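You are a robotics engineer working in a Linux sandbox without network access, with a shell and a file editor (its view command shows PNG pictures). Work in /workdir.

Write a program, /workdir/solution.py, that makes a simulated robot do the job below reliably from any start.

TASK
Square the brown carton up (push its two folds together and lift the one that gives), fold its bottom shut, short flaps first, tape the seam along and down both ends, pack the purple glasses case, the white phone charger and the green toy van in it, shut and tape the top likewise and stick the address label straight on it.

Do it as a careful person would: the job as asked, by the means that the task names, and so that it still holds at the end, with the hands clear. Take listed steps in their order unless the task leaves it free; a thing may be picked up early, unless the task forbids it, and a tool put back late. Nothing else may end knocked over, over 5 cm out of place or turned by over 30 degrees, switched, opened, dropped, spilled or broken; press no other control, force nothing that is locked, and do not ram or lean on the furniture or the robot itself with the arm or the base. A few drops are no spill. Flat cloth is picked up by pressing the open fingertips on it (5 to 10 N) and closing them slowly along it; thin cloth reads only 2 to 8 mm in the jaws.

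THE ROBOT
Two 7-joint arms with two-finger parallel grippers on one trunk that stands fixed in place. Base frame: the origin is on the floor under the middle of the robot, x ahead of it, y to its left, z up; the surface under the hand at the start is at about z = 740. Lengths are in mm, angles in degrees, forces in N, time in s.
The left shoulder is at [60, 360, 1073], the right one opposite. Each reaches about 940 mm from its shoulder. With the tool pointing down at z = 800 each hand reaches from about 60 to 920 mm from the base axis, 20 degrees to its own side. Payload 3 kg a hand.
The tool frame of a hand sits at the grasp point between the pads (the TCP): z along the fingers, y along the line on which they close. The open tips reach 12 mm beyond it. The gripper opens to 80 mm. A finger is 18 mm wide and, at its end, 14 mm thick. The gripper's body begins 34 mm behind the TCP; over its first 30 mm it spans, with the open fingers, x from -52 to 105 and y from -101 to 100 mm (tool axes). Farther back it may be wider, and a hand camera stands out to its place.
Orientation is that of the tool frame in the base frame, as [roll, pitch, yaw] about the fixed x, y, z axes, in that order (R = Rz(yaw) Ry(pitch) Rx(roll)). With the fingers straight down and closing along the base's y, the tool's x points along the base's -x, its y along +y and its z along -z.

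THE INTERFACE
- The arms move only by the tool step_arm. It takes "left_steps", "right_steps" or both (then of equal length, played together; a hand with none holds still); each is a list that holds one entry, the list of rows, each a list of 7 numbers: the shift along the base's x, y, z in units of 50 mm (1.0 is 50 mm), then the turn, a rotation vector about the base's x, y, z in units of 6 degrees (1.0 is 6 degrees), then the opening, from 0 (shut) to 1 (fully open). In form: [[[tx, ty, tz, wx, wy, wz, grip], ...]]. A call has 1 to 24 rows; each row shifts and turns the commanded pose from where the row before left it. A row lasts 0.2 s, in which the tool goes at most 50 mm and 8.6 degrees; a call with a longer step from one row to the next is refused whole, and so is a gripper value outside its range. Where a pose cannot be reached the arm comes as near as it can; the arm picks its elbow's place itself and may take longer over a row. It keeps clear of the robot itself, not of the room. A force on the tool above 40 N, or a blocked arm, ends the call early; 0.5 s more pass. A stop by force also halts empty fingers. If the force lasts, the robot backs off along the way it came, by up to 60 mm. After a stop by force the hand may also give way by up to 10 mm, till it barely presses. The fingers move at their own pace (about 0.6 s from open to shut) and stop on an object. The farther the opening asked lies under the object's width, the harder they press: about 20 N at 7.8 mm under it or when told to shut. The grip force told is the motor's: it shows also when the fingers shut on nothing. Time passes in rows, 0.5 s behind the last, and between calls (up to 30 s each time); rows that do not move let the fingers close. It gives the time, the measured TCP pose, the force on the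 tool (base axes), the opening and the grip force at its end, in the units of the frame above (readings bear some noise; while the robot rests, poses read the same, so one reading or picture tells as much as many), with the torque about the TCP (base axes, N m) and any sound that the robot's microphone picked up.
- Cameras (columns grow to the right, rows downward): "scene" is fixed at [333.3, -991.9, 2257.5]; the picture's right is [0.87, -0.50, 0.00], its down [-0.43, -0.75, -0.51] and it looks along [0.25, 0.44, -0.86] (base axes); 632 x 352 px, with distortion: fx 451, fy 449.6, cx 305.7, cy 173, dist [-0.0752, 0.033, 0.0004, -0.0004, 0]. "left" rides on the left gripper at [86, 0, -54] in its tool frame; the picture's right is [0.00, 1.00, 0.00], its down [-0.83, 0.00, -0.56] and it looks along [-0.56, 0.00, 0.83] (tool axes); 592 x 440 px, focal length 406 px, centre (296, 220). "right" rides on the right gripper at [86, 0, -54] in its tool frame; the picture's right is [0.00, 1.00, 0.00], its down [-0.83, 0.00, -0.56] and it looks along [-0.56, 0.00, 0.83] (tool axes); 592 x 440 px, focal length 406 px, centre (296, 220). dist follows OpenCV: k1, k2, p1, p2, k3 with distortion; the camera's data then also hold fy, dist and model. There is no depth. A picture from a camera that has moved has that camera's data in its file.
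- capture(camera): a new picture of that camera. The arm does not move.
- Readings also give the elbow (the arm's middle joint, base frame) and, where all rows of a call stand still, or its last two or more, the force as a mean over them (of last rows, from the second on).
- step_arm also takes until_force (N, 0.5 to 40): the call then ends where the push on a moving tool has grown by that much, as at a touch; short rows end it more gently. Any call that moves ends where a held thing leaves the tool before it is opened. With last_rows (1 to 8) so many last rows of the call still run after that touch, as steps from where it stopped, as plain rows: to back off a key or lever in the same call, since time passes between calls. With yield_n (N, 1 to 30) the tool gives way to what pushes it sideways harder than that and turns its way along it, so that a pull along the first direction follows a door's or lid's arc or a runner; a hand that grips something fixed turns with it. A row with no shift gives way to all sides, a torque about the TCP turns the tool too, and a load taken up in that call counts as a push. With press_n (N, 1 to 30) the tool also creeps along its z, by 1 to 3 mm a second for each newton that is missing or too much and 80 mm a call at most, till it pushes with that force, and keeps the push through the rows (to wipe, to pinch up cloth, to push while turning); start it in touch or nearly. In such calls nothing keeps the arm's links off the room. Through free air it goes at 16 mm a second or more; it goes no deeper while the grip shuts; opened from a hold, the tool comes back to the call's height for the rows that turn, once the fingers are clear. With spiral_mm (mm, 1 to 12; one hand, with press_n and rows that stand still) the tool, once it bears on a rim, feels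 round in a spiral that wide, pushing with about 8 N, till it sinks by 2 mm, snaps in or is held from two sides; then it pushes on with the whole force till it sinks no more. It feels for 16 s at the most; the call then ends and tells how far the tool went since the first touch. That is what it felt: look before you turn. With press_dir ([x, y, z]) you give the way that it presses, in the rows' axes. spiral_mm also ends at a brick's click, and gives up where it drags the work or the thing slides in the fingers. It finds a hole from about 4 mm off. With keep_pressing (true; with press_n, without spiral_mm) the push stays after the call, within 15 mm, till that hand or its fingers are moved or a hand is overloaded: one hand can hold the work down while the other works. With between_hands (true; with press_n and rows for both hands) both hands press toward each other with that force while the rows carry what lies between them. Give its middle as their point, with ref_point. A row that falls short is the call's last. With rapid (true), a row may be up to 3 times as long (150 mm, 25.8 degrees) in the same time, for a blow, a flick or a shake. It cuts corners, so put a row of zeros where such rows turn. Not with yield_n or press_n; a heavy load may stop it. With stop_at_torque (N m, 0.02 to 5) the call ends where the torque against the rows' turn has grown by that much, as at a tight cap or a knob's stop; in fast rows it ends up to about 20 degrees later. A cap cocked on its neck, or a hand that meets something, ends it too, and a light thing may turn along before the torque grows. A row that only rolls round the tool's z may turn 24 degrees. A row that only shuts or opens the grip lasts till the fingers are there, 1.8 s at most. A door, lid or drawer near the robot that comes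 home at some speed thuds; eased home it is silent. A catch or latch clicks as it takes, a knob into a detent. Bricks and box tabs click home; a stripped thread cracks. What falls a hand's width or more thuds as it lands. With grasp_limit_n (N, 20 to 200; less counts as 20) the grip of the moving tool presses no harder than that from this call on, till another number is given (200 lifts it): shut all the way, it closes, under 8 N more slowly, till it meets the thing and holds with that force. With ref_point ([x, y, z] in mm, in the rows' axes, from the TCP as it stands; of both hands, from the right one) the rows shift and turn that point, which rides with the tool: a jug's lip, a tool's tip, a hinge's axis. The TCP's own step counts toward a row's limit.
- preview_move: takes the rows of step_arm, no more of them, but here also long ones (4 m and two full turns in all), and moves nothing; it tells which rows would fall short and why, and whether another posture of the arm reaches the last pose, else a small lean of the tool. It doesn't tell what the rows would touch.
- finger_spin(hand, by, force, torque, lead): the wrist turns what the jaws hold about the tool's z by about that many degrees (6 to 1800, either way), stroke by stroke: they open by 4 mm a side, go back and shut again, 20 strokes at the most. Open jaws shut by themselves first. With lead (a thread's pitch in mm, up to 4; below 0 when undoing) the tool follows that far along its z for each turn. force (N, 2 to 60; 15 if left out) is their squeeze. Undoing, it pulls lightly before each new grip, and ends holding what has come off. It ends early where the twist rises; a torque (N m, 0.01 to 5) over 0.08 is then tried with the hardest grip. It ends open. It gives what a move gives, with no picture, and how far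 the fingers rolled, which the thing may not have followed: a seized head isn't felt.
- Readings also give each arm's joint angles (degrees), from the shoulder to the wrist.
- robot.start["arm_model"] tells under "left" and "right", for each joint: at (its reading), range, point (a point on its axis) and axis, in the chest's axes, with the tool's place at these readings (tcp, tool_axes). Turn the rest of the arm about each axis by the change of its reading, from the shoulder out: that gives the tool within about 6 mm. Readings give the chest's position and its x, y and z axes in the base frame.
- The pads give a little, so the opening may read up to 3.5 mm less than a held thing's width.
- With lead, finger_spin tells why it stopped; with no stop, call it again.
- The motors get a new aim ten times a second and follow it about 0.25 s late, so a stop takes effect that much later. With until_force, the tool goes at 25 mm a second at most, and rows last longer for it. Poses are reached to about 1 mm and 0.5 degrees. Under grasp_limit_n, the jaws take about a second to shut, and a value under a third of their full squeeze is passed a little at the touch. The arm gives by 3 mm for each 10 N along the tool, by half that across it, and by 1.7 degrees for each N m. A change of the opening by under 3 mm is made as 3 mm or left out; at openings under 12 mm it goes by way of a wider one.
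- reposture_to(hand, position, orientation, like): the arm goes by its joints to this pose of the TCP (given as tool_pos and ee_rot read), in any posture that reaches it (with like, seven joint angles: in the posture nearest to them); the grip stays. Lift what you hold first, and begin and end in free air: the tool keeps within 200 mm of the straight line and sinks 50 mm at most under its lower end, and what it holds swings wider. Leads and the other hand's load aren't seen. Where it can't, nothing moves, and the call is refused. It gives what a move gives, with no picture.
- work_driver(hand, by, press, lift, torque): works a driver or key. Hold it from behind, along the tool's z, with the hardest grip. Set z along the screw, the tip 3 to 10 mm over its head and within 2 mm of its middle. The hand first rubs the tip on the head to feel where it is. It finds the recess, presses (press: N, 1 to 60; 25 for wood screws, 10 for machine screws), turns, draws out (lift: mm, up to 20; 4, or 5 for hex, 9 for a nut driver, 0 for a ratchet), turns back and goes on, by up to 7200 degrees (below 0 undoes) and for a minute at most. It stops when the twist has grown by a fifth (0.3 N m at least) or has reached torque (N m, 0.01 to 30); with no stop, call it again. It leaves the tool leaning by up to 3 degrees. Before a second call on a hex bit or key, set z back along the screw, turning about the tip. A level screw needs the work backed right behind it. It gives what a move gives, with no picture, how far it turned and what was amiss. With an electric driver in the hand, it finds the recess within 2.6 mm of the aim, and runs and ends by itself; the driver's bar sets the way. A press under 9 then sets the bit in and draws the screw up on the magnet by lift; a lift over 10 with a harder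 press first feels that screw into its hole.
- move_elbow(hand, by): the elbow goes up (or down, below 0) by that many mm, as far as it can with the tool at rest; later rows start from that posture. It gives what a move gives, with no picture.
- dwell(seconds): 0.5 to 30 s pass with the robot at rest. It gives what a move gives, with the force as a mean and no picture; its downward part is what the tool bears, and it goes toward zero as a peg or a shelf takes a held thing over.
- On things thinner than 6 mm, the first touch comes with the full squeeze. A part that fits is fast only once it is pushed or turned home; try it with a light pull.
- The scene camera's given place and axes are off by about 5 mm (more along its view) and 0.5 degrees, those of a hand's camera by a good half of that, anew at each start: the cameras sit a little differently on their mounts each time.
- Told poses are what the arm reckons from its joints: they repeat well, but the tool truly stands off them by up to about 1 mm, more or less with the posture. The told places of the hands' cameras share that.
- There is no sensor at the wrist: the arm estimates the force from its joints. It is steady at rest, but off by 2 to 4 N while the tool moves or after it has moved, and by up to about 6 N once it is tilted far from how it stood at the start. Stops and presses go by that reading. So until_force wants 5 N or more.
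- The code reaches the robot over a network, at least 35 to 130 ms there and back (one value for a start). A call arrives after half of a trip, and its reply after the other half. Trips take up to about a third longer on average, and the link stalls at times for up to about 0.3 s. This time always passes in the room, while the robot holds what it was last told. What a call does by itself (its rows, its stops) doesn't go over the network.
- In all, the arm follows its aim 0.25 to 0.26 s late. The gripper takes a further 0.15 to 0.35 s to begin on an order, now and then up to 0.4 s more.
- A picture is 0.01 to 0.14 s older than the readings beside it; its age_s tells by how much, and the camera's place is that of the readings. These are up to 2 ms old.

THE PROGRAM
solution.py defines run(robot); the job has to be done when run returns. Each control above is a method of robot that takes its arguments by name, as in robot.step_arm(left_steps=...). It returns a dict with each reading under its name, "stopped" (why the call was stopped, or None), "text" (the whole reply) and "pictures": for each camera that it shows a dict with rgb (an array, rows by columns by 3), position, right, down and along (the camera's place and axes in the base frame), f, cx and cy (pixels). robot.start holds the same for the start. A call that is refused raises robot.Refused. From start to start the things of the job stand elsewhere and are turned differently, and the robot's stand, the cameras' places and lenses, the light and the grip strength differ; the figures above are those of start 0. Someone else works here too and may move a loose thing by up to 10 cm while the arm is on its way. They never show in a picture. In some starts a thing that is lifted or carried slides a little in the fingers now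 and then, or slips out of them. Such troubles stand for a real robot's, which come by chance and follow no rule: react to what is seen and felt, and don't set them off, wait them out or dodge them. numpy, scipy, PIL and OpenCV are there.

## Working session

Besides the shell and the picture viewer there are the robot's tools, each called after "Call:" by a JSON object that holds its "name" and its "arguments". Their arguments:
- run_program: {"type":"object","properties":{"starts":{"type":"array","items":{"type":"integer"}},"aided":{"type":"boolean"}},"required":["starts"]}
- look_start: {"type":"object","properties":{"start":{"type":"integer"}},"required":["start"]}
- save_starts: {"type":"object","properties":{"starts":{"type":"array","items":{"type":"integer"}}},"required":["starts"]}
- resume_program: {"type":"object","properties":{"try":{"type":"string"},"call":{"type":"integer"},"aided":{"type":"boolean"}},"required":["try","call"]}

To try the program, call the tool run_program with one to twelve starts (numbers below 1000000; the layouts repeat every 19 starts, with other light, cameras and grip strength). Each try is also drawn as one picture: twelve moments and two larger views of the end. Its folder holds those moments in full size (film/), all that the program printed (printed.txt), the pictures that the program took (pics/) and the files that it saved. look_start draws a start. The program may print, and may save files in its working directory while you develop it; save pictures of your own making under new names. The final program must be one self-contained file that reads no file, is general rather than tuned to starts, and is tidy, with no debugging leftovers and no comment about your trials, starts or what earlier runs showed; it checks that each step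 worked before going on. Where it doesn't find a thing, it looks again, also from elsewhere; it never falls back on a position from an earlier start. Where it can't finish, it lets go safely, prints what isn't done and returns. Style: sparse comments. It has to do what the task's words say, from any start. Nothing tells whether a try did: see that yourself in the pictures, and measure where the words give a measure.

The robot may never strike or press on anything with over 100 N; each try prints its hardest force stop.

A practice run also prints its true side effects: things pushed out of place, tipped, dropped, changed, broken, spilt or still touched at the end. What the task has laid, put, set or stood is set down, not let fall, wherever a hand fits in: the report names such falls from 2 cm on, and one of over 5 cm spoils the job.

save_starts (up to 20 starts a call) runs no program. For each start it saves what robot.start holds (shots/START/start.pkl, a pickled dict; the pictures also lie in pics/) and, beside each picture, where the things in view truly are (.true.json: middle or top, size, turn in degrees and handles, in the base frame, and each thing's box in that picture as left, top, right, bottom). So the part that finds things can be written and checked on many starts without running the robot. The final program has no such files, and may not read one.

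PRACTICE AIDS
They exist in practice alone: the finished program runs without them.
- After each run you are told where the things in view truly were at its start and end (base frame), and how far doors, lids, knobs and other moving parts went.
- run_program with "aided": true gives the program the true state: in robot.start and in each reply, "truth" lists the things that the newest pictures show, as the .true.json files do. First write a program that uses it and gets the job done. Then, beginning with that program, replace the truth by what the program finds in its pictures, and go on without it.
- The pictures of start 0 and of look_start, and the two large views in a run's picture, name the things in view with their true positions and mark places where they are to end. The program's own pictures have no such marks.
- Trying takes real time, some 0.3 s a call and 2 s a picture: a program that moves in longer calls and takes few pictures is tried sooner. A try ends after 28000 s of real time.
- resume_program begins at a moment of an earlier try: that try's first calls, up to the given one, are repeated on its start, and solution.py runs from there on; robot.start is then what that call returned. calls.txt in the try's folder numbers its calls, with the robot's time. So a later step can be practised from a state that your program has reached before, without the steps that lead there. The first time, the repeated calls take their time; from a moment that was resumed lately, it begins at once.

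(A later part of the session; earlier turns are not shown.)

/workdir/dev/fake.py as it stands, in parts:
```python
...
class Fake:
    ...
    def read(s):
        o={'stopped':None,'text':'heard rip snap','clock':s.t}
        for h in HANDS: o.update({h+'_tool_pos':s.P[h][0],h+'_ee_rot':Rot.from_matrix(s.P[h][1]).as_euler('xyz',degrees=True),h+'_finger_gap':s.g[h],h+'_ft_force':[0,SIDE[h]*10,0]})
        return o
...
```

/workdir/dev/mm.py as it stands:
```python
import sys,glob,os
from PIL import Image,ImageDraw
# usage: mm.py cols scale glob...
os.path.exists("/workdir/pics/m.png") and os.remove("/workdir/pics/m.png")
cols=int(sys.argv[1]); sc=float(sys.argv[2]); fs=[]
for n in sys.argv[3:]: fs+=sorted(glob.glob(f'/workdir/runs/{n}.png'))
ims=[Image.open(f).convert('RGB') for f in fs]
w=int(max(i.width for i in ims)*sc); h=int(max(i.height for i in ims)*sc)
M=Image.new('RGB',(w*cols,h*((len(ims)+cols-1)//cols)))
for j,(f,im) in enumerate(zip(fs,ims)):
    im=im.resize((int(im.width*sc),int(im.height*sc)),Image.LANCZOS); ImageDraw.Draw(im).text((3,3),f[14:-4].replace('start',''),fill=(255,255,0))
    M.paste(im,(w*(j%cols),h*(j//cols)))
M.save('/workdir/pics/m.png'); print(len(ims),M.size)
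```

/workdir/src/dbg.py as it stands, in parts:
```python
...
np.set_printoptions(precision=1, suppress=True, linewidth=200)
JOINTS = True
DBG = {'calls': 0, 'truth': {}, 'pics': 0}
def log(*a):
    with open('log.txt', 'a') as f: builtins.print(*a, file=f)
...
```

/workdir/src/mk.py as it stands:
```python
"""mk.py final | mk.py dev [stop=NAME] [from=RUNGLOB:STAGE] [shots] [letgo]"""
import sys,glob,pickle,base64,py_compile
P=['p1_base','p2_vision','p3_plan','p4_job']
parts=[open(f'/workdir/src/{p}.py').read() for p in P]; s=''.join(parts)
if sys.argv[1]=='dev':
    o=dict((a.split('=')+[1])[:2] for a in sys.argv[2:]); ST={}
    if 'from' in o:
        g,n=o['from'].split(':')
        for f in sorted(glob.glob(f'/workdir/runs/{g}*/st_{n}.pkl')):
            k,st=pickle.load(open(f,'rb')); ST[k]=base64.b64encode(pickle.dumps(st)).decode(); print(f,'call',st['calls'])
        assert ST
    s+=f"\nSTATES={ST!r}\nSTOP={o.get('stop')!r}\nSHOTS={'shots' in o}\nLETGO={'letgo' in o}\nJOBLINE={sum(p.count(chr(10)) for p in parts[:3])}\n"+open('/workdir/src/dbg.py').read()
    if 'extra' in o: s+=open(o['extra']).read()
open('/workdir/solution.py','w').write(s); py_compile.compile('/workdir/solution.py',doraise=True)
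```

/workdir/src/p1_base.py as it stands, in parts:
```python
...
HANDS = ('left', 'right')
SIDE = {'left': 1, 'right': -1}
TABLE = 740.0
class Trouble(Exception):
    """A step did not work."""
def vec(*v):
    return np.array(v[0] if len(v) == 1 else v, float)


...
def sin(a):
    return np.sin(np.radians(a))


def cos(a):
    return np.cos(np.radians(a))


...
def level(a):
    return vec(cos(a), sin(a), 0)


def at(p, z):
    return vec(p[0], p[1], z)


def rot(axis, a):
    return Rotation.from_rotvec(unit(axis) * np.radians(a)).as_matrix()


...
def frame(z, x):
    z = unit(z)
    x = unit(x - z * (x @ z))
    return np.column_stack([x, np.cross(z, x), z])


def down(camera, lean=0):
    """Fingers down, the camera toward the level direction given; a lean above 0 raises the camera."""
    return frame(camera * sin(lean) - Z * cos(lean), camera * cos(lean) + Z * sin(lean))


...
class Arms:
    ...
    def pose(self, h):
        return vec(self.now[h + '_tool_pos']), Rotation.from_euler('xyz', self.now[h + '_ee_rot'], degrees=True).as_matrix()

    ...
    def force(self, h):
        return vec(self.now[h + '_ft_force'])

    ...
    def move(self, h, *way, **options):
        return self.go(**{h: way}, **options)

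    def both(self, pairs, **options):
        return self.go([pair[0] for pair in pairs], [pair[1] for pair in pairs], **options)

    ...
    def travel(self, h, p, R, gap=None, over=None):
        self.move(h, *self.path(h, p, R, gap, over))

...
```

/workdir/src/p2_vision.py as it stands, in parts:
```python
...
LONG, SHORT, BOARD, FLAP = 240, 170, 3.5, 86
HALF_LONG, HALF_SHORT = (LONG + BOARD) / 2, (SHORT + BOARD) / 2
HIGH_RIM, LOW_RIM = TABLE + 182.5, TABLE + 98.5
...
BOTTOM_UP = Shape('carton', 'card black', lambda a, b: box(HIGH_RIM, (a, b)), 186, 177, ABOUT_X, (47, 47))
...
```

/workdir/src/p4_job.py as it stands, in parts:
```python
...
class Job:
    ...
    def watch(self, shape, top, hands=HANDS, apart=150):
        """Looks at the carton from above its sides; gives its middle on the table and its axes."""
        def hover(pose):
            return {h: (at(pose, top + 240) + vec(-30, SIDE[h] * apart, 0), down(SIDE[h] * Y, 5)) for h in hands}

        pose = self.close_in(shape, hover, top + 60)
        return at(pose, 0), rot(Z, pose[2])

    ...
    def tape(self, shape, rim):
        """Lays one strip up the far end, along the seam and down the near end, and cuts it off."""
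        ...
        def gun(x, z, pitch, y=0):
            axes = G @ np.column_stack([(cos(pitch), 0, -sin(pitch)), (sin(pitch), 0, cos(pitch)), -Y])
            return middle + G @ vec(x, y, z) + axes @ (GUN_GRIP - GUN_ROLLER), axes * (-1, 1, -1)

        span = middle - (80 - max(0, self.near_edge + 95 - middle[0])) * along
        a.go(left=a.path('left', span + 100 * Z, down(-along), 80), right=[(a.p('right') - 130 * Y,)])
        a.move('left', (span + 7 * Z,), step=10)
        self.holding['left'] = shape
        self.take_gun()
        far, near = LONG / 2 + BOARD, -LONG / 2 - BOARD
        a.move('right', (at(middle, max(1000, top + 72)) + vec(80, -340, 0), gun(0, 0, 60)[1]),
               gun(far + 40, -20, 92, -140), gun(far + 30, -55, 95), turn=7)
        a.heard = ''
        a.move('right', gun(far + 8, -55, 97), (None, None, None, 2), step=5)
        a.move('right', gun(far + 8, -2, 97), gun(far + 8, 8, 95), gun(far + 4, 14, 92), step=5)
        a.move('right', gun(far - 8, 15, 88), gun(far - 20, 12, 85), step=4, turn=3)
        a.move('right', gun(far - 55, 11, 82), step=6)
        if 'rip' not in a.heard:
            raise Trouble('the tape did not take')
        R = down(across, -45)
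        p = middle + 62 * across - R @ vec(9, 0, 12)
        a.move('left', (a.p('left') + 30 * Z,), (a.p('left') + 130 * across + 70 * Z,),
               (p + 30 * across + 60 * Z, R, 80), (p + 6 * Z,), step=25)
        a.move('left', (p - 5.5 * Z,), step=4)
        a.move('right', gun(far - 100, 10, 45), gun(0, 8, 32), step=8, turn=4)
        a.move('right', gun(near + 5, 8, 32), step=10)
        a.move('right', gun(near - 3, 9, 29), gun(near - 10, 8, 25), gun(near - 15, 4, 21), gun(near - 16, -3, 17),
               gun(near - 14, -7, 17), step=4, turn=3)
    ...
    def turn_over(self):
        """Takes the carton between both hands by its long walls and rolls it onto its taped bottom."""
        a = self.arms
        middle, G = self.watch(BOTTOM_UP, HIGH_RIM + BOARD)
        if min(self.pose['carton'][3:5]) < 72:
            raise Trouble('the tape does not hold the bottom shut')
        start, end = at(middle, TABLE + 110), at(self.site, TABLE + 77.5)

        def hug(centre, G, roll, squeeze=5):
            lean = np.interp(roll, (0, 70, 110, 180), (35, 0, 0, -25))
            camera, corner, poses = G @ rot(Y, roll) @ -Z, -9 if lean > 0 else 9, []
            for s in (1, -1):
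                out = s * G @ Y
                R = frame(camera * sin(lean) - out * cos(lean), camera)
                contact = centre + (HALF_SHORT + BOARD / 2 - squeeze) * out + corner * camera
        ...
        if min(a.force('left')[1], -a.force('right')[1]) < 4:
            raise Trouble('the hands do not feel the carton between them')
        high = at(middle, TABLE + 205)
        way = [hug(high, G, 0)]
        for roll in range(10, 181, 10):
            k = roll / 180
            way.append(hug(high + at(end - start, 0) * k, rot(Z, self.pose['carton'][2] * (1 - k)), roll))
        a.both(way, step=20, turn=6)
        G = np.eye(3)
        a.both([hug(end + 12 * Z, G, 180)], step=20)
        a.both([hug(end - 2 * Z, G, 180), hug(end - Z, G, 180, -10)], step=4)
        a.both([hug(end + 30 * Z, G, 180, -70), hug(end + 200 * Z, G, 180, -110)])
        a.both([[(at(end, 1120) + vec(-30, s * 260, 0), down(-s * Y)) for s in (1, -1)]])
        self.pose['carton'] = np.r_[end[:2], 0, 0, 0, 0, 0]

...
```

```bash
cd /workdir; python3 - <<'E'
s=open('src/p4_job.py').read()
old=s[s.index("        a.move('right', gun(far + 8, -55, 97), (None, None, None, 2), step=5)"):s.index("        a.move('right', gun(far - 8, 15, 88)")]
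new="""        a.move('right', gun(far + 12, -55, 97), step=8)
        a.move('right', gun(far + 1, -55, 97), (None, None, None, 3), step=3)
        a.move('right', gun(far + 1, -40, 97), step=4)
        a.move('right', gun(far + 1, -22, 97), step=4)
        a.move('right', gun(far + 2, -4, 97), step=4)
        a.move('right', gun(far + 5, 7, 95), gun(far + 3, 14, 92), step=4)
"""
s=s.replace(old,new); open('src/p4_job.py','w').write(s)
E
cat > dev/x_hug.py <<'E'

def turn_over(self):
    a = self.arms
    self.pose['carton'][3:5] = 88
    self.tape(BOTTOM_UP, HIGH_RIM)
    a.travel('left', vec(600, 60, 1100), down(Y), 80)
    a.travel('right', vec(780, -200, 1010), down(level(-25)), 80, 1100); self.robot.capture(camera='right')
    middle, G = self.watch(BOTTOM_UP, HIGH_RIM + BOARD)
    def hug(centre, roll, lean, squeeze=5, gap=80):
        camera, corner, poses = G @ rot(Y, roll) @ -Z, -9 if lean > 0 else 9, []
        for s in (1, -1):
            out = s * G @ Y
            R = frame(camera * sin(lean) - out * cos(lean), camera)
            contact = centre + (HALF_SHORT + BOARD / 2 - squeeze) * out + corner * camera
            poses.append((contact - R @ vec(corner, 0, 12), R, gap))
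        return poses
    start = at(middle, TABLE + 135)
    a.both([[(p + 230 * Z, down(SIDE[h] * Y, -25)) for h, (p, _, _) in zip(HANDS, hug(start, 0, 35, -70))], hug(start + 60 * Z, 0, 35, -45), hug(start, 0, 35, -15)])
    for h, roll, lean, sq in ((135, 0, 15, 7), (135, 0, 10, 7), (135, 0, 5, 7), (150, 90, 0, -15), (140, 180, -5, 7), (140, 180, -10, 7), (140, 180, -15, 7), (140, 180, -25, 7)):
        log('VARIANT', h, roll, lean, sq)
        c = at(middle, TABLE + h)
        a.both([hug(c, roll, lean, -15)])
        if sq < 0: continue
        a.both([hug(c, roll, lean, sq)], step=7)
        a.both([hug(c + 15 * Z, roll, lean, sq)], step=5)
        a.both([hug(c + 2 * Z, roll, lean, sq), hug(c + 2 * Z, roll, lean, -15)], step=7)
    raise Trouble('end')
Job.turn_over = turn_over
E
python3 src/mk.py dev from=040:tape_bottom extra=dev/x_hug.py
```

```text
/workdir/runs/040_start9/st_tape_bottom.pkl call 118
```

Call:
{"name": "resume_program", "arguments": {"try": "040_start9", "call": 118, "aided": true}}

```text
start 9: the program ran to its end; ended at 420 s after 77 calls; force stops 0; side effects: none; picture: runs/042_start9/film.png
truly, at the start (base frame, mm): brown carton middle [735.0, -185.0, 742.0], turned -90.0 degrees; purple glasses case middle [675.0, 5.0, 758.0], turned 2.0 degrees; brown carton inside top [690.0, -185.0, 828.0], turned -90.0 degrees; white phone charger middle [598.0, 195.0, 754.0], turned 123.0 degrees; green toy van middle [699.0, 145.0, 759.0], turned -99.0 degrees; address label middle [875.0, 55.0, 815.0], turned -90.0 degrees; brown carton back bottom flap middle [641.0, -355.0, 752.0], turned to 0.0 degrees (shut 90.0, open 0.0); brown carton right bottom flap middle [645.0, -390.0, 745.0], turned to -0.0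 degrees (shut 90.0, open 0.0); brown carton back wall middle [735.0, -355.0, 752.0], turned to 178.0 degrees (shut 90.0, open 0.0); brown carton right wall middle [735.0, -391.0, 745.0], turned to 2.0 degrees (shut 90.0, open 0.0); brown carton front bottom flap middle [641.0, -185.0, 742.0], turned to 0.0 degrees (shut 90.0, open 0.0); brown carton left bottom flap middle [645.0, -150.0, 749.0], turned to 0.0 degrees (shut 90.0, open 0.0); brown carton back top flap middle [829.0, -355.0, 752.0], turned to 0.0 degrees (shut 90.0, open 0.0); brown carton right top flap middle [825.0, -390.0, 745.0], turned to -0.0 degrees (shut 90.0, open 0.0); red tape gun middle [749.0, -596.0, 769.0], turned 10.0 degrees; brown carton left wall middle [735.0, -150.0, 749.0], turned to 2.0 degrees (shut 90.0, open 0.0)
truly, at the end (base frame, mm): brown carton middle [645.0, -217.0, 876.0], turned 1.0 degrees; purple glasses case middle [785.0, 259.0, 758.0], turned -45.0 degrees; address label middle [875.0, 55.0, 815.0], turned -90.0 degrees; brown carton back wall middle [648.0, -44.0, 876.0], turned to 92.3 degrees (shut 90.0, open 0.0); brown carton front bottom flap middle [644.0, -174.0, 927.0], turned to 90.2 degrees (shut 90.0, open 0.0); brown carton back bottom flap middle [649.0, -87.0, 927.0], turned to 90.2 degrees (shut 90.0, open 0.0); brown carton front top flap middle [645.0, -217.0, 783.0], turned to 0.8 degrees (shut 90.0, open 0.0); brown carton back top flap middle [648.0, -44.0, 783.0], turned to 0.4 degrees (shut 90.0, open 0.0); brown carton left bottom flap middle [568.0, -133.0, 923.0], turned to 89.9 degrees (shut 90.0, open 0.0); brown carton right bottom flap middle [725.0, -128.0, 923.0], turned to 89.9 degrees (shut 90.0, open 0.0); brown carton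 left wall middle [525.0, -132.0, 876.0], turned to 87.7 degrees (shut 90.0, open 0.0); brown carton right wall middle [768.0, -129.0, 876.0], turned to 87.7 degrees (shut 90.0, open 0.0); brown carton left top flap middle [524.0, -132.0, 787.0], turned to -1.1 degrees (shut 90.0, open 0.0); label feeder middle [901.0, 55.0, 777.0], turned -90.0 degrees; red tape gun middle [748.0, -595.0, 769.0], turned 9.0 degrees
truly, parts that move: brown carton back bottom flap turns from 90 (shut) to 0 (open) degrees: 0 at the start, 0 to 90.3 on the way, 90.2 at the end; brown carton right bottom flap turns from 90 (shut) to 0 (open) degrees: -0 at the start, -0 to 90 on the way, 89.9 at the end; brown carton back wall turns from 90 (shut) to 0 (open) degrees: 178 at the start, 92.3 to 178 on the way, 92.3 at the end; brown carton right wall turns from 90 (shut) to 0 (open) degrees: 2 at the start, 2 to 87.7 on the way, 87.7 at the end; brown carton front bottom flap turns from 90 (shut) to 0 (open) degrees: 0 at the start, 0 to 90.3 on the way, 90.2 at the end; brown carton left bottom flap turns from 90 (shut) to 0 (open) degrees: 0 at the start, 0 to 90 on the way, 89.9 at the end; brown carton back top flap turns from 90 (shut) to 0 (open) degrees: 0 at the start, 0 to 1.6 on the way, 0.4 at the end; brown carton right top flap turns from 90 (shut) to 0 (open) degrees: -0 at the start, -0 to 1.1 on the way, 1 at the end
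FAILED turn_over end
```

```bash
cd /workdir; grep -v "^   see" runs/042_start9/log.txt | sed -e 's/ q[-0-9,]*//g' -e 's/|.*@/@/' | cut -c1-130 | sed -n '10,200p'; ls runs/042_start9/*.png
```

```text
130 t298 tape:412 R 845,-196,1070 F3,0,-5 g22 @642,-132,927 bf1 
131 t299 tape:412 R 845,-128,1051 F3,0,-6 g22 @642,-132,927 bf1 
132 t300 tape:415 R 833,-128,1050 F5,-1,-6 g22 @642,-132,927 bf1 
133 t302 tape:416 R 823,-128,1050 F10,-1,-5 g22 @642,-132,927 bf1 
134 t303 tape:417 R 824,-128,1065 F8,-0,-6 g22 @642,-132,927 bf1 heard: rip
135 t305 tape:418 R 824,-128,1083 F9,0,-5 g22 @642,-132,927 bf1 heard: rip
136 t307 tape:419 R 824,-128,1101 F7,-1,-5 g22 @642,-132,927 bf1 heard: rip
137 t309 tape:420 R 808,-128,1123 F3,-1,-6 g22 @642,-132,927 bf1 
138 t312 tape:421 R 763,-126,1127 F4,-0,3 g22 @642,-132,927 bf1 heard: rip
139 t314 tape:422 R 719,-127,1128 F4,0,6 g22 @642,-132,927 bf1 heard: rip
140 t320 tape:427 L 643,-65,946 F-2,-3,-2 g80 @642,-132,927 bf1 
141 t321 tape:429 L 642,-66,943 F-3,-1,13 g80 @642,-132,927 bf1 
142 t326 tape:430 R 541,-127,1081 F4,-0,2 g22 @642,-132,927 bf1 heard: rip, rip
143 t328 tape:430 R 506,-127,1062 F4,-1,1 g22 @642,-132,927 bf1 heard: rip
144 t331 tape:431 R 387,-129,1062 F4,-1,-0 g22 @642,-132,927 bf1 heard: rip, rip
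145 t336 tape:432 R 340,-128,1007 F4,-1,-5 g22 @642,-132,927 bf1 
146 t338 tape:434 R 346,-128,972 F-3,-1,-4 g22 @644,-131,927 bf1 heard: rip, rip
147 t341 tape:436 R 381,-128,1018 F1,0,-5 g22 @644,-131,927 bf1 
148 t343 tape:436 R 414,-129,1044 F1,-0,-4 g22 @644,-131,927 bf1 heard: snap
149 t345 tape:441 R 371,-129,1042 F4,-1,-5 g22 @644,-131,927 bf1 
150 t347 tape:442 R 338,-388,1110 F4,1,-5 g22 @644,-131,927 bf1 
151 t352 return_gun:389 R 709,-617,900 F1,-1,-3 g22 @644,-132,927 bf1 
152 t353 lower:98 R 710,-617,780 F0,-0,-2 g22 @644,-131,927 bf1 
153 t355 lower:99 R 709,-618,770 F1,-0,-2 g22 @644,-131,927 bf1 stopped in row 4 (right hand): the force on the tool changed by as
154 t358 release:130 R 710,-618,899 F1,-1,-0 g50 @644,-132,927 bf1 
155 t360 tape:444 L 643,-15,992 F-1,-3,-3 g80 @644,-132,927 bf1 
156 t361 turn_over:732 L 600,60,1100 F-0,-1,1 g80 @644,-132,927 bf1 
157 t367 turn_over:733 R 776,-220,1100 F0,1,0 g80 @644,-132,927 bf1 
158 t368 turn_over:733 R 780,-199,1011 F0,0,1 g80 @644,-132,927 bf1 
160 t371 look_from:42 L 613,21,1165 F-2,-1,1 g80 R 612,-279,1166 F0,-0,0 g80 @644,-132,927 bf1 
163 t374 turn_over:744 L 643,-12,883 F-1,-3,-1 g80 R 646,-248,883 F5,1,-0 g80 @644,-132,927 bf1 
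VARIANT 135 0 15 7
164 t376 turn_over:748 L 643,-14,877 F-1,-5,-3 g80 R 647,-248,878 F4,1,-0 g80 @644,-132,927 bf1 
165 t377 turn_over:750 L 646,-29,878 F-3,10,-2 g80 R 648,-234,878 F4,-13,1 g80 @646,-132,927 bf1 
166 t379 turn_over:751 L 645,-29,892 F-4,10,-4 g80 R 648,-234,893 F6,-14,-2 g80 @646,-132,941 bf1 
167 t380 turn_over:752 L 643,-13,880 F-3,-4,-4 g80 R 647,-248,881 F4,-1,-0 g80 @644,-130,927 bf1 
VARIANT 135 0 10 7
168 t382 turn_over:748 L 642,-15,875 F-2,-3,-3 g80 R 647,-247,878 F4,0,-1 g80 @644,-130,927 bf1 
169 t384 turn_over:750 L 645,-29,875 F-4,13,-2 g80 R 648,-233,877 F6,-14,-0 g80 @646,-132,927 bf1 
170 t385 turn_over:751 L 645,-30,889 F-3,10,-5 g80 R 648,-234,891 F6,-14,-3 g80 @646,-132,941 bf1 
171 t387 turn_over:752 L 643,-14,878 F-2,-4,-3 g80 R 647,-247,880 F5,-1,-2 g80 @645,-130,927 bf1 
VARIANT 135 0 5 7
172 t388 turn_over:748 L 643,-15,876 F-2,-4,-4 g80 R 647,-246,876 F4,-0,-1 g80 @645,-130,927 bf1 
173 t390 turn_over:750 L 646,-29,875 F-4,10,-2 g80 R 648,-232,876 F4,-14,2 g80 @647,-131,927 bf1 
174 t391 turn_over:751 L 646,-30,889 F-3,9,-5 g80 R 648,-232,890 F5,-14,-1 g80 @647,-132,941 bf1 
175 t393 turn_over:752 L 643,-15,877 F-2,-5,-4 g80 R 647,-247,878 F4,-1,-2 g80 @646,-130,927 bf1 
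VARIANT 150 90 0 -15
176 t396 turn_over:748 L 643,-16,889 F-2,-3,-4 g80 R 647,-245,890 F4,-1,-0 g80 @646,-130,927 bf1 
VARIANT 140 180 -5 7
177 t399 turn_over:748 L 643,-14,881 F-0,-4,-3 g80 R 647,-246,882 F5,-1,1 g80 @646,-130,927 bf1 
178 t400 turn_over:750 L 645,-29,881 F-3,10,-2 g80 R 648,-232,882 F5,-14,1 g80 @647,-131,927 bf1 
179 t402 turn_over:751 L 645,-30,894 F-3,11,-5 g80 R 648,-232,896 F6,-13,-1 g80 @647,-131,940 bf1 
180 t403 turn_over:752 L 642,-15,883 F-2,-5,-3 g80 R 647,-247,884 F4,-0,-0 g80 @646,-130,927 bf1 
VARIANT 140 180 -10 7
181 t404 turn_over:748 L 642,-14,882 F-1,-4,-3 g80 R 647,-247,883 F5,-1,-0 g80 @646,-130,927 bf1 
182 t406 turn_over:750 L 645,-29,882 F-3,11,-1 g80 R 648,-233,884 F4,-14,3 g80 @648,-131,927 bf1 
183 t407 turn_over:751 L 645,-28,895 F-3,10,-4 g80 R 648,-232,897 F6,-15,-1 g80 @648,-130,940 bf1 
184 t409 turn_over:752 L 643,-14,884 F-2,-5,-3 g80 R 647,-247,885 F4,2,0 g80 @646,-130,927 bf1 
VARIANT 140 180 -15 7
185 t410 turn_over:748 L 643,-14,883 F-1,-4,-3 g80 R 647,-247,884 F4,1,0 g80 @646,-130,927 bf1 
186 t411 turn_over:750 L 645,-28,883 F-4,10,-0 g80 R 648,-234,884 F6,-12,1 g80 @648,-131,927 bf1 
187 t412 turn_over:751 L 646,-28,896 F-3,9,-4 g80 R 648,-234,899 F5,-12,-1 g80 @648,-130,941 bf1 
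188 t414 turn_over:752 L 643,-13,885 F-2,-4,-3 g80 R 647,-247,886 F3,2,-0 g80 @646,-130,927 bf1 
VARIANT 140 180 -25 7
189 t415 turn_over:748 L 643,-12,885 F-1,-4,-4 g80 R 647,-249,887 F4,1,-2 g80 @646,-130,927 bf1 
190 t417 turn_over:750 L 646,-27,885 F-3,11,-2 g80 R 648,-234,887 F4,-13,-1 g80 @646,-131,927 bf1 
191 t418 turn_over:751 L 646,-27,900 F-1,11,-3 g80 R 648,-234,902 F3,-12,-2 g80 @647,-131,927 bf1 
192 t420 turn_over:752 L 643,-13,888 F-2,-5,-3 g80 R 647,-248,888 F4,0,-1 g80 @646,-130,927 bf1 
FAILED end
runs/042_start9/film.png
runs/042_start9/v120l.png
runs/042_start9/v121r.png
runs/042_start9/v125r.png
runs/042_start9/v159r.png
runs/042_start9/v161l.png
runs/042_start9/v162r.png
runs/042_start9/v193s.png
runs/042_start9/v194l.png
runs/042_start9/v195r.png
```

```bash
cd /workdir; python3 dev/mm.py 2 1 042_start9/v159r 042_start9/v162r
```

```text
2 (1184, 440)
```

View /workdir/pics/m.png

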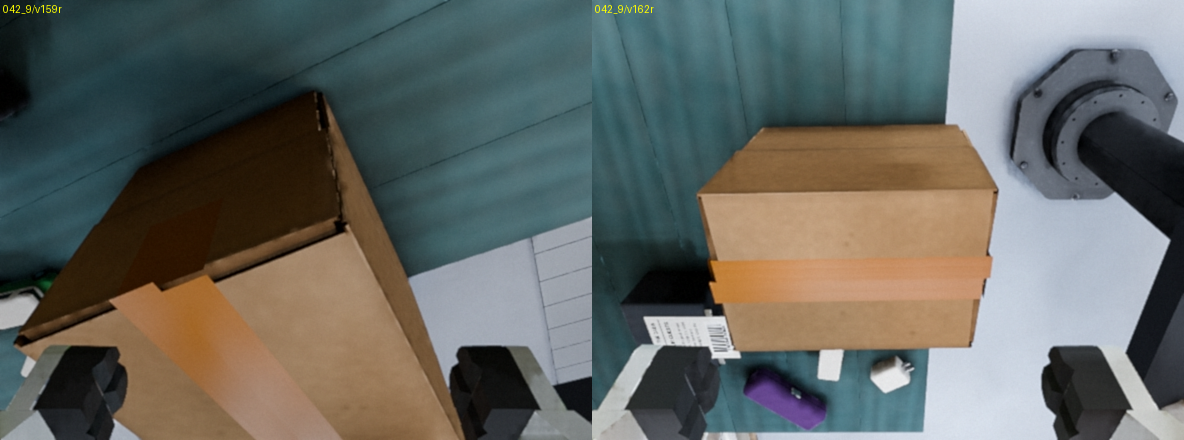

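```bash
cd /workdir; for s in 9 16 17; do grep -v "^   see" runs/039_start$s/log.txt | sed -n '/== square/,$p' | sed -e 's/ q[-0-9,]*//g' | awk '{o=$1" "$3; for(i=4;i<=NF;i++) if($i ~ /lw/) o=o" "$i; printf "%s; ", o}' | sed 's/|//g'; echo; echo; done; cat dev/fake.py | head -90
```

```text
== ; 47 look_from:42 lw24; 50 square:255 lw24; 51 square:256 lw24; 52 square:257 lw23; 53 square:268 lw134; 54 square:268 lw90; 55 square:268 lw91; == square; == ; 57 fold_bottom_short_flaps:291 lw90; 58 tuck:282 lw90; 59 tuck:283 lw90; 60 tuck:284 lw90; 61 fold_bottom_short_flaps:294 lw91; 62 fold_bottom_short_flaps:298 lw90; 63 fold_bottom_short_flaps:299 lw88; 64 tuck:282 lw88; 65 tuck:283 lw92; 66 tuck:284 lw91; 67 fold_bottom_short_flaps:301 lw89; 68 fold_bottom_short_flaps:302 lw88; 69 fold_bottom_short_flaps:307 lw88; == fold_bottom_short_flaps; == ; 71 fold_long_flaps:331 lw88; 72 fold_long_flaps:332 lw88; 73 fold_long_flaps:333 lw88; 74 fold_long_flaps:334 lw88; 75 fold_long_flaps:325 lw88; 76 fold_long_flaps:331 lw88; 77 fold_long_flaps:332 lw88; 78 fold_long_flaps:333 lw88; 79 fold_long_flaps:334 lw88; 80 fold_long_flaps:335 lw88; == fold_bottom_long_flaps; == ; 82 look_from:42 lw88; 85 tape:407 lw88; 86 tape:408 lw88; 87 look_from:42 lw88; 89 take_gun:375 lw88; 90 take_gun:376 lw88; 91 take_gun:377 lw88; 92 take_gun:380 lw88; 93 tape:412 lw88; 94 tape:412 lw88; 95 tape:415 lw88; 96 tape:416 lw88; 97 tape:417 lw88; 98 tape:418 lw88; 99 tape:423 lw88; 100 tape:425 lw88; 101 tape:426 lw88; 102 tape:426 lw88; 103 tape:427 lw88; 104 tape:428 lw88; 105 tape:429 lw88; 106 tape:431 lw88; 107 tape:431 lw88; 108 tape:431 lw88; 109 tape:431 lw88; 110 tape:431 lw88; FAILED tape; 

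== ; 57 look_from:42 lw21; 60 look_from:42 lw21; 63 square:255 lw21; 64 square:256 lw21; 65 square:257 lw23; 66 square:268 lw135; 67 square:268 lw90; 68 square:268 lw90; == square; == ; 70 fold_bottom_short_flaps:291 lw90; 71 tuck:282 lw90; 72 tuck:283 lw90; 73 tuck:284 lw89; 74 fold_bottom_short_flaps:294 lw89; 75 fold_bottom_short_flaps:298 lw88; 76 fold_bottom_short_flaps:299 lw88; 77 tuck:282 lw88; 78 tuck:283 lw92; 79 tuck:284 lw88; 80 fold_bottom_short_flaps:301 lw88; 81 fold_bottom_short_flaps:302 lw88; 82 fold_bottom_short_flaps:307 lw88; == fold_bottom_short_flaps; == ; 84 fold_long_flaps:331 lw88; 85 fold_long_flaps:332 lw88; 86 fold_long_flaps:333 lw89; 87 fold_long_flaps:334 lw89; 88 fold_long_flaps:325 lw89; 89 fold_long_flaps:331 lw89; 90 fold_long_flaps:332 lw89; 91 fold_long_flaps:333 lw89; 92 fold_long_flaps:334 lw89; 93 fold_long_flaps:335 lw88; == fold_bottom_long_flaps; == ; 95 look_from:42 lw88; 98 tape:407 lw88; 99 tape:408 lw88; 100 look_from:42 lw88; 102 take_gun:375 lw88; 103 take_gun:376 lw88; 104 take_gun:377 lw88; 105 take_gun:380 lw88; 106 tape:412 lw88; 107 tape:412 lw88; 108 tape:415 lw88; 109 tape:416 lw88; 110 tape:417 lw88; 111 tape:418 lw88; 112 tape:423 lw88; 113 tape:425 lw88; 114 tape:426 lw88; 115 tape:426 lw88; 116 tape:427 lw88; 117 tape:428 lw88; 118 tape:429 lw88; 119 tape:431 lw88; 120 tape:431 lw88; 121 tape:431 lw88; 122 tape:431 lw88; 123 tape:431 lw88; FAILED tape; 

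== ; 59 look_from:42 lw22; 62 square:255 lw22; 63 square:256 lw22; 64 square:257 lw20; 65 square:268 lw134; 66 square:268 lw90; 67 square:268 lw90; == square; == ; 69 fold_bottom_short_flaps:291 lw89; 70 tuck:282 lw89; 71 tuck:283 lw90; 72 tuck:284 lw89; 73 fold_bottom_short_flaps:294 lw89; 74 fold_bottom_short_flaps:298 lw89; 75 fold_bottom_short_flaps:299 lw88; 76 tuck:282 lw88; 77 tuck:283 lw92; 78 tuck:284 lw89; 79 fold_bottom_short_flaps:301 lw88; 80 fold_bottom_short_flaps:302 lw88; 81 fold_bottom_short_flaps:307 lw88; == fold_bottom_short_flaps; == ; 83 fold_long_flaps:331 lw88; 84 fold_long_flaps:332 lw88; 85 fold_long_flaps:333 lw89; 86 fold_long_flaps:334 lw89; 87 fold_long_flaps:325 lw88; 88 fold_long_flaps:331 lw88; 89 fold_long_flaps:332 lw88; 90 fold_long_flaps:333 lw88; 91 fold_long_flaps:334 lw88; 92 fold_long_flaps:335 lw88; == fold_bottom_long_flaps; == ; 94 look_from:42 lw88; 97 tape:407 lw88; 98 tape:408 lw88; 99 look_from:42 lw88; 101 take_gun:375 lw88; 102 take_gun:376 lw88; 103 take_gun:377 lw88; 104 take_gun:380 lw88; 105 tape:412 lw88; 106 tape:412 lw88; 107 tape:415 lw88; 108 tape:416 lw88; 109 tape:417 lw88; 110 tape:418 lw88; 111 tape:423 lw88; 112 tape:425 lw88; 113 tape:426 lw88; 114 tape:426 lw88; 115 tape:427 lw88; 116 tape:428 lw88; 117 tape:429 lw88; 118 tape:431 lw88; 119 tape:431 lw88; 120 tape:431 lw88; 121 tape:431 lw88; 122 tape:431 lw88; FAILED tape; 

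import sys,pickle,json,glob,time,traceback
from scipy.spatial import cKDTree
for f in('p1_base','p2_vision','p3_plan','p4_job'): exec(compile(open(f'/workdir/src/{f}.py').read(),f,'exec'))
A=vec; Rot=Rotation
exec(open('/workdir/dev/kin.py').read())
exec(open('/workdir/dev/lay.py').read().split("if __name__")[0])
exec('NAMES'+open('/workdir/dev/t_vis.py').read().split("NAMES",1)[1].split("def err")[0])
np.set_printoptions(precision=0,suppress=True,linewidth=200)
S9=things(9); GUNS={7:None}
class Fake:
    class Refused(Exception): pass
    def __init__(s,n,ik):
        s.start=pickle.load(open(f'/workdir/shots/{n}/start.pkl','rb')); s.arm={h:Arm(s.start,h) for h in HANDS}; s.ik=ik
        s.q={h:s.arm[h].at for h in HANDS}; s.t=0; s.calls=0; s.pics=0; s.g={h:80 for h in HANDS}; s.msg={}
        s.P={h:(vec(s.start[h+'_tool_pos']),Rot.from_euler('xyz',s.start[h+'_ee_rot'],degrees=True).as_matrix()) for h in HANDS}
    def note(s,kind,v,txt):
        fr=sys._getframe(2)
        while isinstance(fr.f_locals.get('self'),Arms): fr=fr.f_back
        k=(s.stage,f'{fr.f_code.co_name}:{fr.f_lineno}',kind)
        if k not in s.msg or v<s.msg[k][0]: s.msg[k]=(v,txt)
    def reposture_to(s,hand,position,orientation,like):
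        s.P[hand]=vec(position),Rot.from_euler('xyz',orientation,degrees=True).as_matrix(); s.q[hand]=s.arm[hand].ik(*s.P[hand],like)[0]; return s.read()
    def step_arm(s,**k):
        s.calls+=1; rows={h:k[h+'_steps'][0] for h in HANDS if h+'_steps' in k}; n=len(list(rows.values())[0]); assert all(len(r)==n for r in rows.values()) and n<=24
        s.t+=.6
        for i in range(n):
            dt=.2
            for h,r in rows.items():
                r=vec(r[i]); assert np.linalg.norm(r[:3])<=1 and np.linalg.norm(r[3:6])<=1.43
                if 'until_force' in k: dt=max(dt,np.linalg.norm(r[:3])*2)
                p,R=s.P[h]; p=p+50*r[:3]; R=Rot.from_rotvec(np.radians(6*r[3:6])).as_matrix()@R; s.P[h]=p,R; s.g[h]=80*r[6]
                if s.ik:
                    s.q[h],e=s.arm[h].ik(p,R,s.q[h],it=10,center=6)
                    if e>2: s.q[h],e=s.arm[h].ik(p,R,s.q[h],it=30)
                    if e>2: s.note(h+' ik',-e,f'{p} q{s.q[h]}')
                rl=reach_left(h,p,R)
                if rl<2.5: s.note(h+' reach',rl,f'{p}')
            H={h:hand_points(*s.P[h],s.g[h]) for h in HANDS}
            if np.linalg.norm(s.P['left'][0]-s.P['right'][0])<400:
                d=cKDTree(H['left']).query(H['right'])[0].min()
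                if d<32: s.note('hands',d,f"{s.P['left'][0]} {s.P['right'][0]}")
            for h in rows:
                if H[h][:,2].min()<741: s.note(h+' table',H[h][:,2].min()-740,'')
                for name,q in s.job.others().items():
                    if name=='tape gun' and (s.job.holding.get('right') is GUN or 'tape' in s.stage and h=='right'): continue
                    if h=='left' and ('pack' in s.stage or 'room' in s.stage) and name!='label' or name=='label' and 'label' in s.stage: continue
                    c=clearance(H[h],{name:q})
                    if c<6: s.note(h+' '+name,c,f'{s.P[h][0]}')
            s.t+=dt
        return s.read()
    def read(s):
        o={'stopped':None,'text':'heard rip snap','clock':s.t}
        for h in HANDS: o.update({h+'_tool_pos':s.P[h][0],h+'_ee_rot':Rot.from_matrix(s.P[h][1]).as_euler('xyz',degrees=True),h+'_finger_gap':s.g[h],h+'_ft_force':[0,SIDE[h]*10,0]})
        return o
LEFT=json.load(open('/workdir/dev/left.json'))
GUNPOS=json.load(open('/workdir/dev/guns.json'))
def play(n,ik=True):
    T=things(n); r=Fake(n,ik); job=r.job=Job(r)
    if 'red tape gun' not in T and str(n) in GUNPOS: T['red tape gun']=dict(centre=GUNPOS[str(n)][:2]+[769],yaw=GUNPOS[str(n)][2])
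    c=tpose(T,LYING)
    if 'red tape gun' not in T: T['red tape gun']=dict(centre=at(c,769)+vec(14+(c[2]+90)*-1,-326,0),yaw=5)
    edge=590 if n==14 else 541
    class V:
        def table(s): return vec([edge,-800],[edge,LEFT[n]],[1200,-800],[1200,LEFT[n]])
    def view(h): r.pics+=1; return V()
    job.view=view; job.holds=lambda h,w:True
    def find(shape,views,among=()):
        if shape.name not in job.pose: job.pose[shape.name]=tpose(T,shape)
        for it,e in zip(ITEMS,(-1,1,0)):
            if shape is it.shape and job.arms.p('left')[2]>LOW_RIM+FLAP+85 and 'pack' in r.stage and abs(job.arms.p('left')[1]-job.site[1])<30: job.pose[shape.name]=job.site+vec(88*e,0,0)
        job.pose[shape.name]=job.pose[shape.name].copy(); return True
    job.find=find; out=[]
    for name,step in job.steps():
        r.stage=name; t0=r.t; before={k:v.copy() for k,v in job.pose.items()}
        try: step()
        except Trouble as why: print('  TROUBLE',name,why); break
        out.append(round(r.t-t0))
        if name=='make room': print('  parked',{k:v for k,v in job.pose.items() if not np.allclose(v,before[k])})
        if name=='open the carton': print('  carton',before['carton'],'->',job.pose['carton'],'site',job.site)
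    print('  times',out,round(r.t),'calls',r.calls,'pics',r.pics)
    for k,(v,t) in r.msg.items(): print('  ',*k,'%.0f'%v,t)
for n in sys.argv[1:]:
    if n!='noik': print('layout',n); play(int(n),'noik' not in sys.argv)
```

```bash
cd /workdir; python3 - <<'E'
s=open('src/p4_job.py').read()
a=s.index("        a.heard = ''\n"); b=s.index("        R = down(across, -45)")
s=s[:a]+"""        for press in (11, 15, 19):
            a.heard = ''
            a.move('right', gun(far + 12, -55, 97), step=8)
            a.move('right', gun(far + 12 - press, -55, 97), (None, None, None, 2), gun(far + 12 - press, -36, 97), step=4)
            if 'rip' in a.heard:
                break
            a.move('right', gun(far + 20, -36, 97), step=8)
        else:
            raise Trouble('the tape did not take')
        a.move('right', gun(far + 13 - press, -4, 97), gun(far + 5, 7, 95), gun(far + 3, 14, 92), step=5)
        a.move('right', gun(far - 8, 15, 88), gun(far - 20, 12, 85), step=4, turn=3)
        a.move('right', gun(far - 55, 11, 82), step=6)
"""+s[b:]
a=s.index("        start, end = at(middle, TABLE + 110)"); b=s.index("        G = np.eye(3)\n        a.both([hug(end + 12")
s=s[:a]+"""        start, end = at(middle, TABLE + 112), at(self.site, TABLE + 76)

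        def hug(centre, G, roll, squeeze=7):
            lean = np.interp(roll, (0, 70, 110, 180), (12, 0, 0, -13))
            camera, corner, poses = G @ rot(Y, roll) @ -Z, -9 if lean > 0 else 9, []
            for s in (1, -1):
                out = s * G @ Y
                R = frame(camera * sin(lean) - out * cos(lean), camera)
                contact = centre + (HALF_SHORT + BOARD / 2 - squeeze) * out + corner * camera
                poses.append((contact - R @ vec(corner, 0, 12), R, 80))
            return poses

        a.both([[(p + 230 * Z, down(SIDE[h] * Y, -25)) for h, (p, _, _) in zip(HANDS, hug(start, G, 0, -70))],
                hug(start + 70 * Z, G, 0, -45), hug(start + 40 * Z, G, 0, -12), hug(start, G, 0, -12)])
        free = a.force('left') - a.force('right')
        a.both([hug(start, G, 0)], step=5)
        high = at(middle, TABLE + 205)
        a.both([hug(high, G, 0)], step=15)
        if (a.force('left') - a.force('right') - free)[1] < 12:
            raise Trouble('the carton is not held between the hands')
        way = []
        for roll in range(10, 181, 10):
            k = roll / 180
            way.append(hug(high + at(end - start, 0) * k, rot(Z, self.pose['carton'][2] * (1 - k)), roll))
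        a.both(way, step=20, turn=6)
"""+s[b:]
open('src/p4_job.py','w').write(s)
s=open('dev/fake.py').read()
s=s.replace("h+'_ft_force':[0,SIDE[h]*10,0]","h+'_ft_force':[0,SIDE[h]*10*(abs(s.P[h][0][1]-s.job.site[1])<103 if s.job.site is not None else 0),0]")
open('dev/fake.py','w').write(s)
E
cat dev/fk.sh; python3 dev/fake.py 9 14 16 2>&1 | cut -c1-170
```

```text
cd /workdir; (python3 dev/fake.py noik 0 1 2 3 4 5 6 7 8 9 > /tmp/f1 &  python3 dev/fake.py noik 10 11 12 13 14 15 16 17 18 > /tmp/f2; wait); cat /tmp/f1 /tmp/f2 | grep -v -e " hands " -e "left table" -e " reach 2" -e times
layout 9
  parked {'glasses case': array([770., 290., 180.])}
  carton [ 735. -270.  -90.    2.] -> [ 675. -256.  -90.   18.] site [ 640. -130.    0.]
  times [2, 18, 37, 19, 20, 43, 21, 80, 28, 18, 38, 33, 37, 59, 80, 18, 45] 595 calls 241 pics 37
   open the carton open_carton:194 left table 1 
   open the carton open_carton:201 left table 1 
   open the carton open_carton:202 left table 1 
   open the carton open_carton:205 left table -2 
   stand it up stand_up:224 right ik -134 [ 526. -327.  802.] q[ 89.  14. -91. 164. -43. -16. -44.]
   stand it up stand_up:226 right ik -141 [ 544. -327.  802.] q[ 91.  14. -93. 164. -43. -16. -44.]
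   fold the long bottom flaps fold_long_flaps:333 hands 12 [640. -80. 958.] [ 640. -217.  992.]
   fold the long bottom flaps fold_long_flaps:334 hands 17 [640. -85. 940.] [ 640. -217.  992.]
   fold the long bottom flaps fold_long_flaps:325 hands 17 [640. -85. 940.] [ 640. -217.  992.]
   tape the bottom tape:425 hands 12 [ 560. -130.  935.] [ 717. -130. 1123.]
   tape the bottom tape:428 hands 12 [ 560. -130.  965.] [ 717. -130. 1123.]
   pack the charger release:130 left table -1 
   pack the case look_from:42 left reach 2 [ 668.   30. 1003.]
   pack the case pack:535 left reach 2 [672.  30. 984.]
   fold the top shut look_from:42 left reach 2 [ 609.  -48. 1090.]
   fold the top shut fold_long_flaps:333 hands 28 [570. -80. 874.] [ 640. -192.  853.]
   tape the top tape:425 hands 12 [ 560. -130.  851.] [ 717. -130. 1039.]
   tape the top tape:428 hands 12 [ 560. -130.  881.] [ 717. -130. 1039.]
   stick the label on stick_label:608 hands 26 [ 586. -173.  872.] [ 668. -241.  866.]
   stick the label on stick_label:609 hands 19 [ 586. -173.  872.] [ 668. -241.  853.]
   stick the label on stick_label:610 hands 19 [ 586. -173.  872.] [ 668. -241.  853.]
layout 14
  parked {'glasses case': array([665., 351., 225.])}
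  carton [ 694. -204.  -85.    2.] -> [ 694. -200.  -85.   18.] site [ 679. -130.    0.]
  times [2, 18, 28, 18, 20, 43, 21, 79, 28, 18, 41, 34, 27, 59, 80, 17, 45] 579 calls 234 pics 36
   open the carton open_carton:194 left table 1 
   open the carton open_carton:201 left table 1 
   open the carton open_carton:201 right tape gun 6 [ 713. -421.  760.]
   open the carton open_carton:202 left table 1 
   open the carton open_carton:205 left table -2 
   stand it up stand_up:224 right ik -153 [ 552. -283.  802.] q[ 67.  16. -49. 169.  26. -33. -93.]
   stand it up stand_up:226 right ik -212 [ 561. -282.  802.] q[   1.   13.   17.  163.   22.  -33. -106.]
   stand it up stand_up:227 right ik -47 [ 597. -279.  811.] q[-134.  -36.  141.  142.  -20.  -30.  -53.]
   stand it up stand_up:235 right ik -25 [ 601. -277.  868.] q[-134.  -27.  141.  146.  -16.  -30.  -61.]
   fold the short bottom flaps tuck:282 left reach 2 [726. -73. 963.]
   fold the short bottom flaps tuck:283 left reach 2 [724. -32. 887.]
   fold the short bottom flaps tuck:284 left reach 2 [724. -32. 887.]
   fold the long bottom flaps fold_long_flaps:333 hands 12 [679. -80. 958.] [ 679. -217.  992.]
   fold the long bottom flaps fold_long_flaps:334 hands 17 [679. -85. 940.] [ 679. -217.  992.]
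   fold the long bottom flaps fold_long_flaps:325 hands 17 [679. -85. 940.] [ 679. -217.  992.]
   tape the bottom look_from:42 right reach 2 [ 833. -516. 1000.]
   tape the bottom take_gun:375 right reach 2 [ 845. -515.  829.]
   tape the bottom take_gun:376 right reach 2 [ 839. -514.  769.]
   tape the bottom take_gun:377 right reach 2 [ 839. -514.  769.]
   tape the bottom take_gun:380 right reach 2 [ 845. -515.  899.]
   tape the bottom tape:412 right reach 2 [ 749. -476.  975.]
   tape the bottom tape:416 right reach 2 [ 860. -133. 1049.]
   tape the bottom tape:423 right reach 2 [ 860. -130. 1100.]
   tape the bottom tape:425 hands 8 [ 606. -130.  935.] [ 756. -130. 1123.]
   tape the bottom tape:428 hands 8 [ 606. -130.  965.] [ 756. -130. 1123.]
   tape the bottom return_gun:389 right reach 2 [ 845. -515.  899.]
   tape the bottom lower:98 right reach 2 [ 841. -514.  779.]
   tape the bottom lower:99 right reach 2 [ 838. -514.  761.]
   tape the bottom release:130 right reach 2 [ 838. -514.  761.]
   turn the carton over look_from:42 right reach 2 [ 836. -513.  986.]
   pack the charger pack:535 left reach 2 [666.   0. 984.]
   pack the charger release:130 left table -1 
   pack the van pick:118 left label 4 [836. 256. 772.]
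   pack the van pick:119 left label 4 [836. 256. 772.]
   fold the top shut look_from:42 left reach 2 [ 620.  -30. 1090.]
   fold the top shut fold_long_flaps:333 hands 28 [609. -80. 874.] [ 679. -192.  853.]
   tape the top look_from:42 right reach 2 [ 833. -516. 1000.]
   tape the top take_gun:375 right reach 2 [ 845. -515.  829.]
   tape the top take_gun:376 right reach 2 [ 839. -514.  769.]
   tape the top take_gun:377 right reach 2 [ 839. -514.  769.]
   tape the top take_gun:380 right reach 2 [ 845. -515.  899.]
   tape the top tape:412 right reach 2 [ 848. -274. 1004.]
   tape the top tape:416 right reach 2 [ 853. -135.  965.]
   tape the top tape:417 right reach 2 [ 853. -132.  965.]
   tape the top tape:423 right reach 2 [ 859. -131. 1016.]
   tape the top tape:425 hands 8 [ 606. -130.  851.] [ 756. -130. 1039.]
   tape the top tape:428 hands 8 [ 606. -130.  881.] [ 756. -130. 1039.]
   tape the top return_gun:389 right reach 2 [ 845. -515.  899.]
   tape the top lower:98 right reach 2 [ 841. -514.  779.]
   tape the top lower:99 right reach 2 [ 838. -514.  761.]
   tape the top release:130 right reach 2 [ 838. -514.  761.]
   peel the label off look_from:42 left reach 2 [843. 221. 955.]
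   stick the label on stick_label:608 hands 26 [ 625. -173.  872.] [ 707. -241.  866.]
   stick the label on stick_label:609 hands 19 [ 625. -173.  872.] [ 707. -241.  853.]
   stick the label on stick_label:610 hands 19 [ 625. -173.  872.] [ 707. -241.  853.]
layout 16
  parked {'glasses case': array([815., 267., 180.])}
  carton [ 730. -303.  -64.    2.] -> [ 660. -249.  -90.   18.] site [ 640. -130.    0.]
  times [2, 18, 48, 19, 20, 43, 21, 80, 28, 18, 35, 66, 37, 59, 80, 17, 45] 635 calls 258 pics 41
   open the carton drag:175 left reach 2 [814. 267. 930.]
   open the carton open_carton:194 left table 1 
   open the carton open_carton:196 left table 1 
   open the carton open_carton:199 left table 1 
   open the carton open_carton:201 left table 1 
   open the carton open_carton:202 left table 1 
   open the carton open_carton:205 left table -2 
   fold the long bottom flaps fold_long_flaps:333 hands 12 [640. -80. 958.] [ 640. -217.  992.]
   fold the long bottom flaps fold_long_flaps:334 hands 17 [640. -85. 940.] [ 640. -217.  992.]
   fold the long bottom flaps fold_long_flaps:325 hands 17 [640. -85. 940.] [ 640. -217.  992.]
   tape the bottom tape:412 right reach 2 [ 719. -547.  960.]
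   tape the bottom tape:425 hands 12 [ 560. -130.  935.] [ 717. -130. 1123.]
   tape the bottom tape:428 hands 12 [ 560. -130.  965.] [ 717. -130. 1123.]
   pack the charger release:130 left table -1 
   pack the van look_from:42 left reach 2 [ 640.  -24. 1003.]
   pack the van pick:118 left label 4 [734. 132. 772.]
   pack the van pick:119 left label 4 [734. 132. 772.]
   pack the van pick:122 left label 4 [737. 132. 785.]
   pack the case look_from:42 left reach 2 [ 668.   30. 1003.]
   pack the case pack:535 left reach 2 [697.  73. 984.]
   fold the top shut look_from:42 left reach 2 [ 609.  -48. 1090.]
   fold the top shut fold_long_flaps:333 hands 28 [570. -80. 874.] [ 640. -192.  853.]
   tape the top tape:412 right reach 2 [ 719. -547.  960.]
   tape the top tape:425 hands 12 [ 560. -130.  851.] [ 717. -130. 1039.]
   tape the top tape:428 hands 12 [ 560. -130.  881.] [ 717. -130. 1039.]
   stick the label on stick_label:608 hands 26 [ 586. -173.  872.] [ 668. -241.  866.]
   stick the label on stick_label:609 hands 19 [ 586. -173.  872.] [ 668. -241.  853.]
   stick the label on stick_label:610 hands 19 [ 586. -173.  872.] [ 668. -241.  853.]
```

```bash
cd /workdir; sed -i 's/^JOINTS = True/JOINTS = False/' src/dbg.py; python3 src/mk.py dev from=040:tape_bottom shots stop=pack_case
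```

```text
/workdir/runs/040_start9/st_tape_bottom.pkl call 118
```

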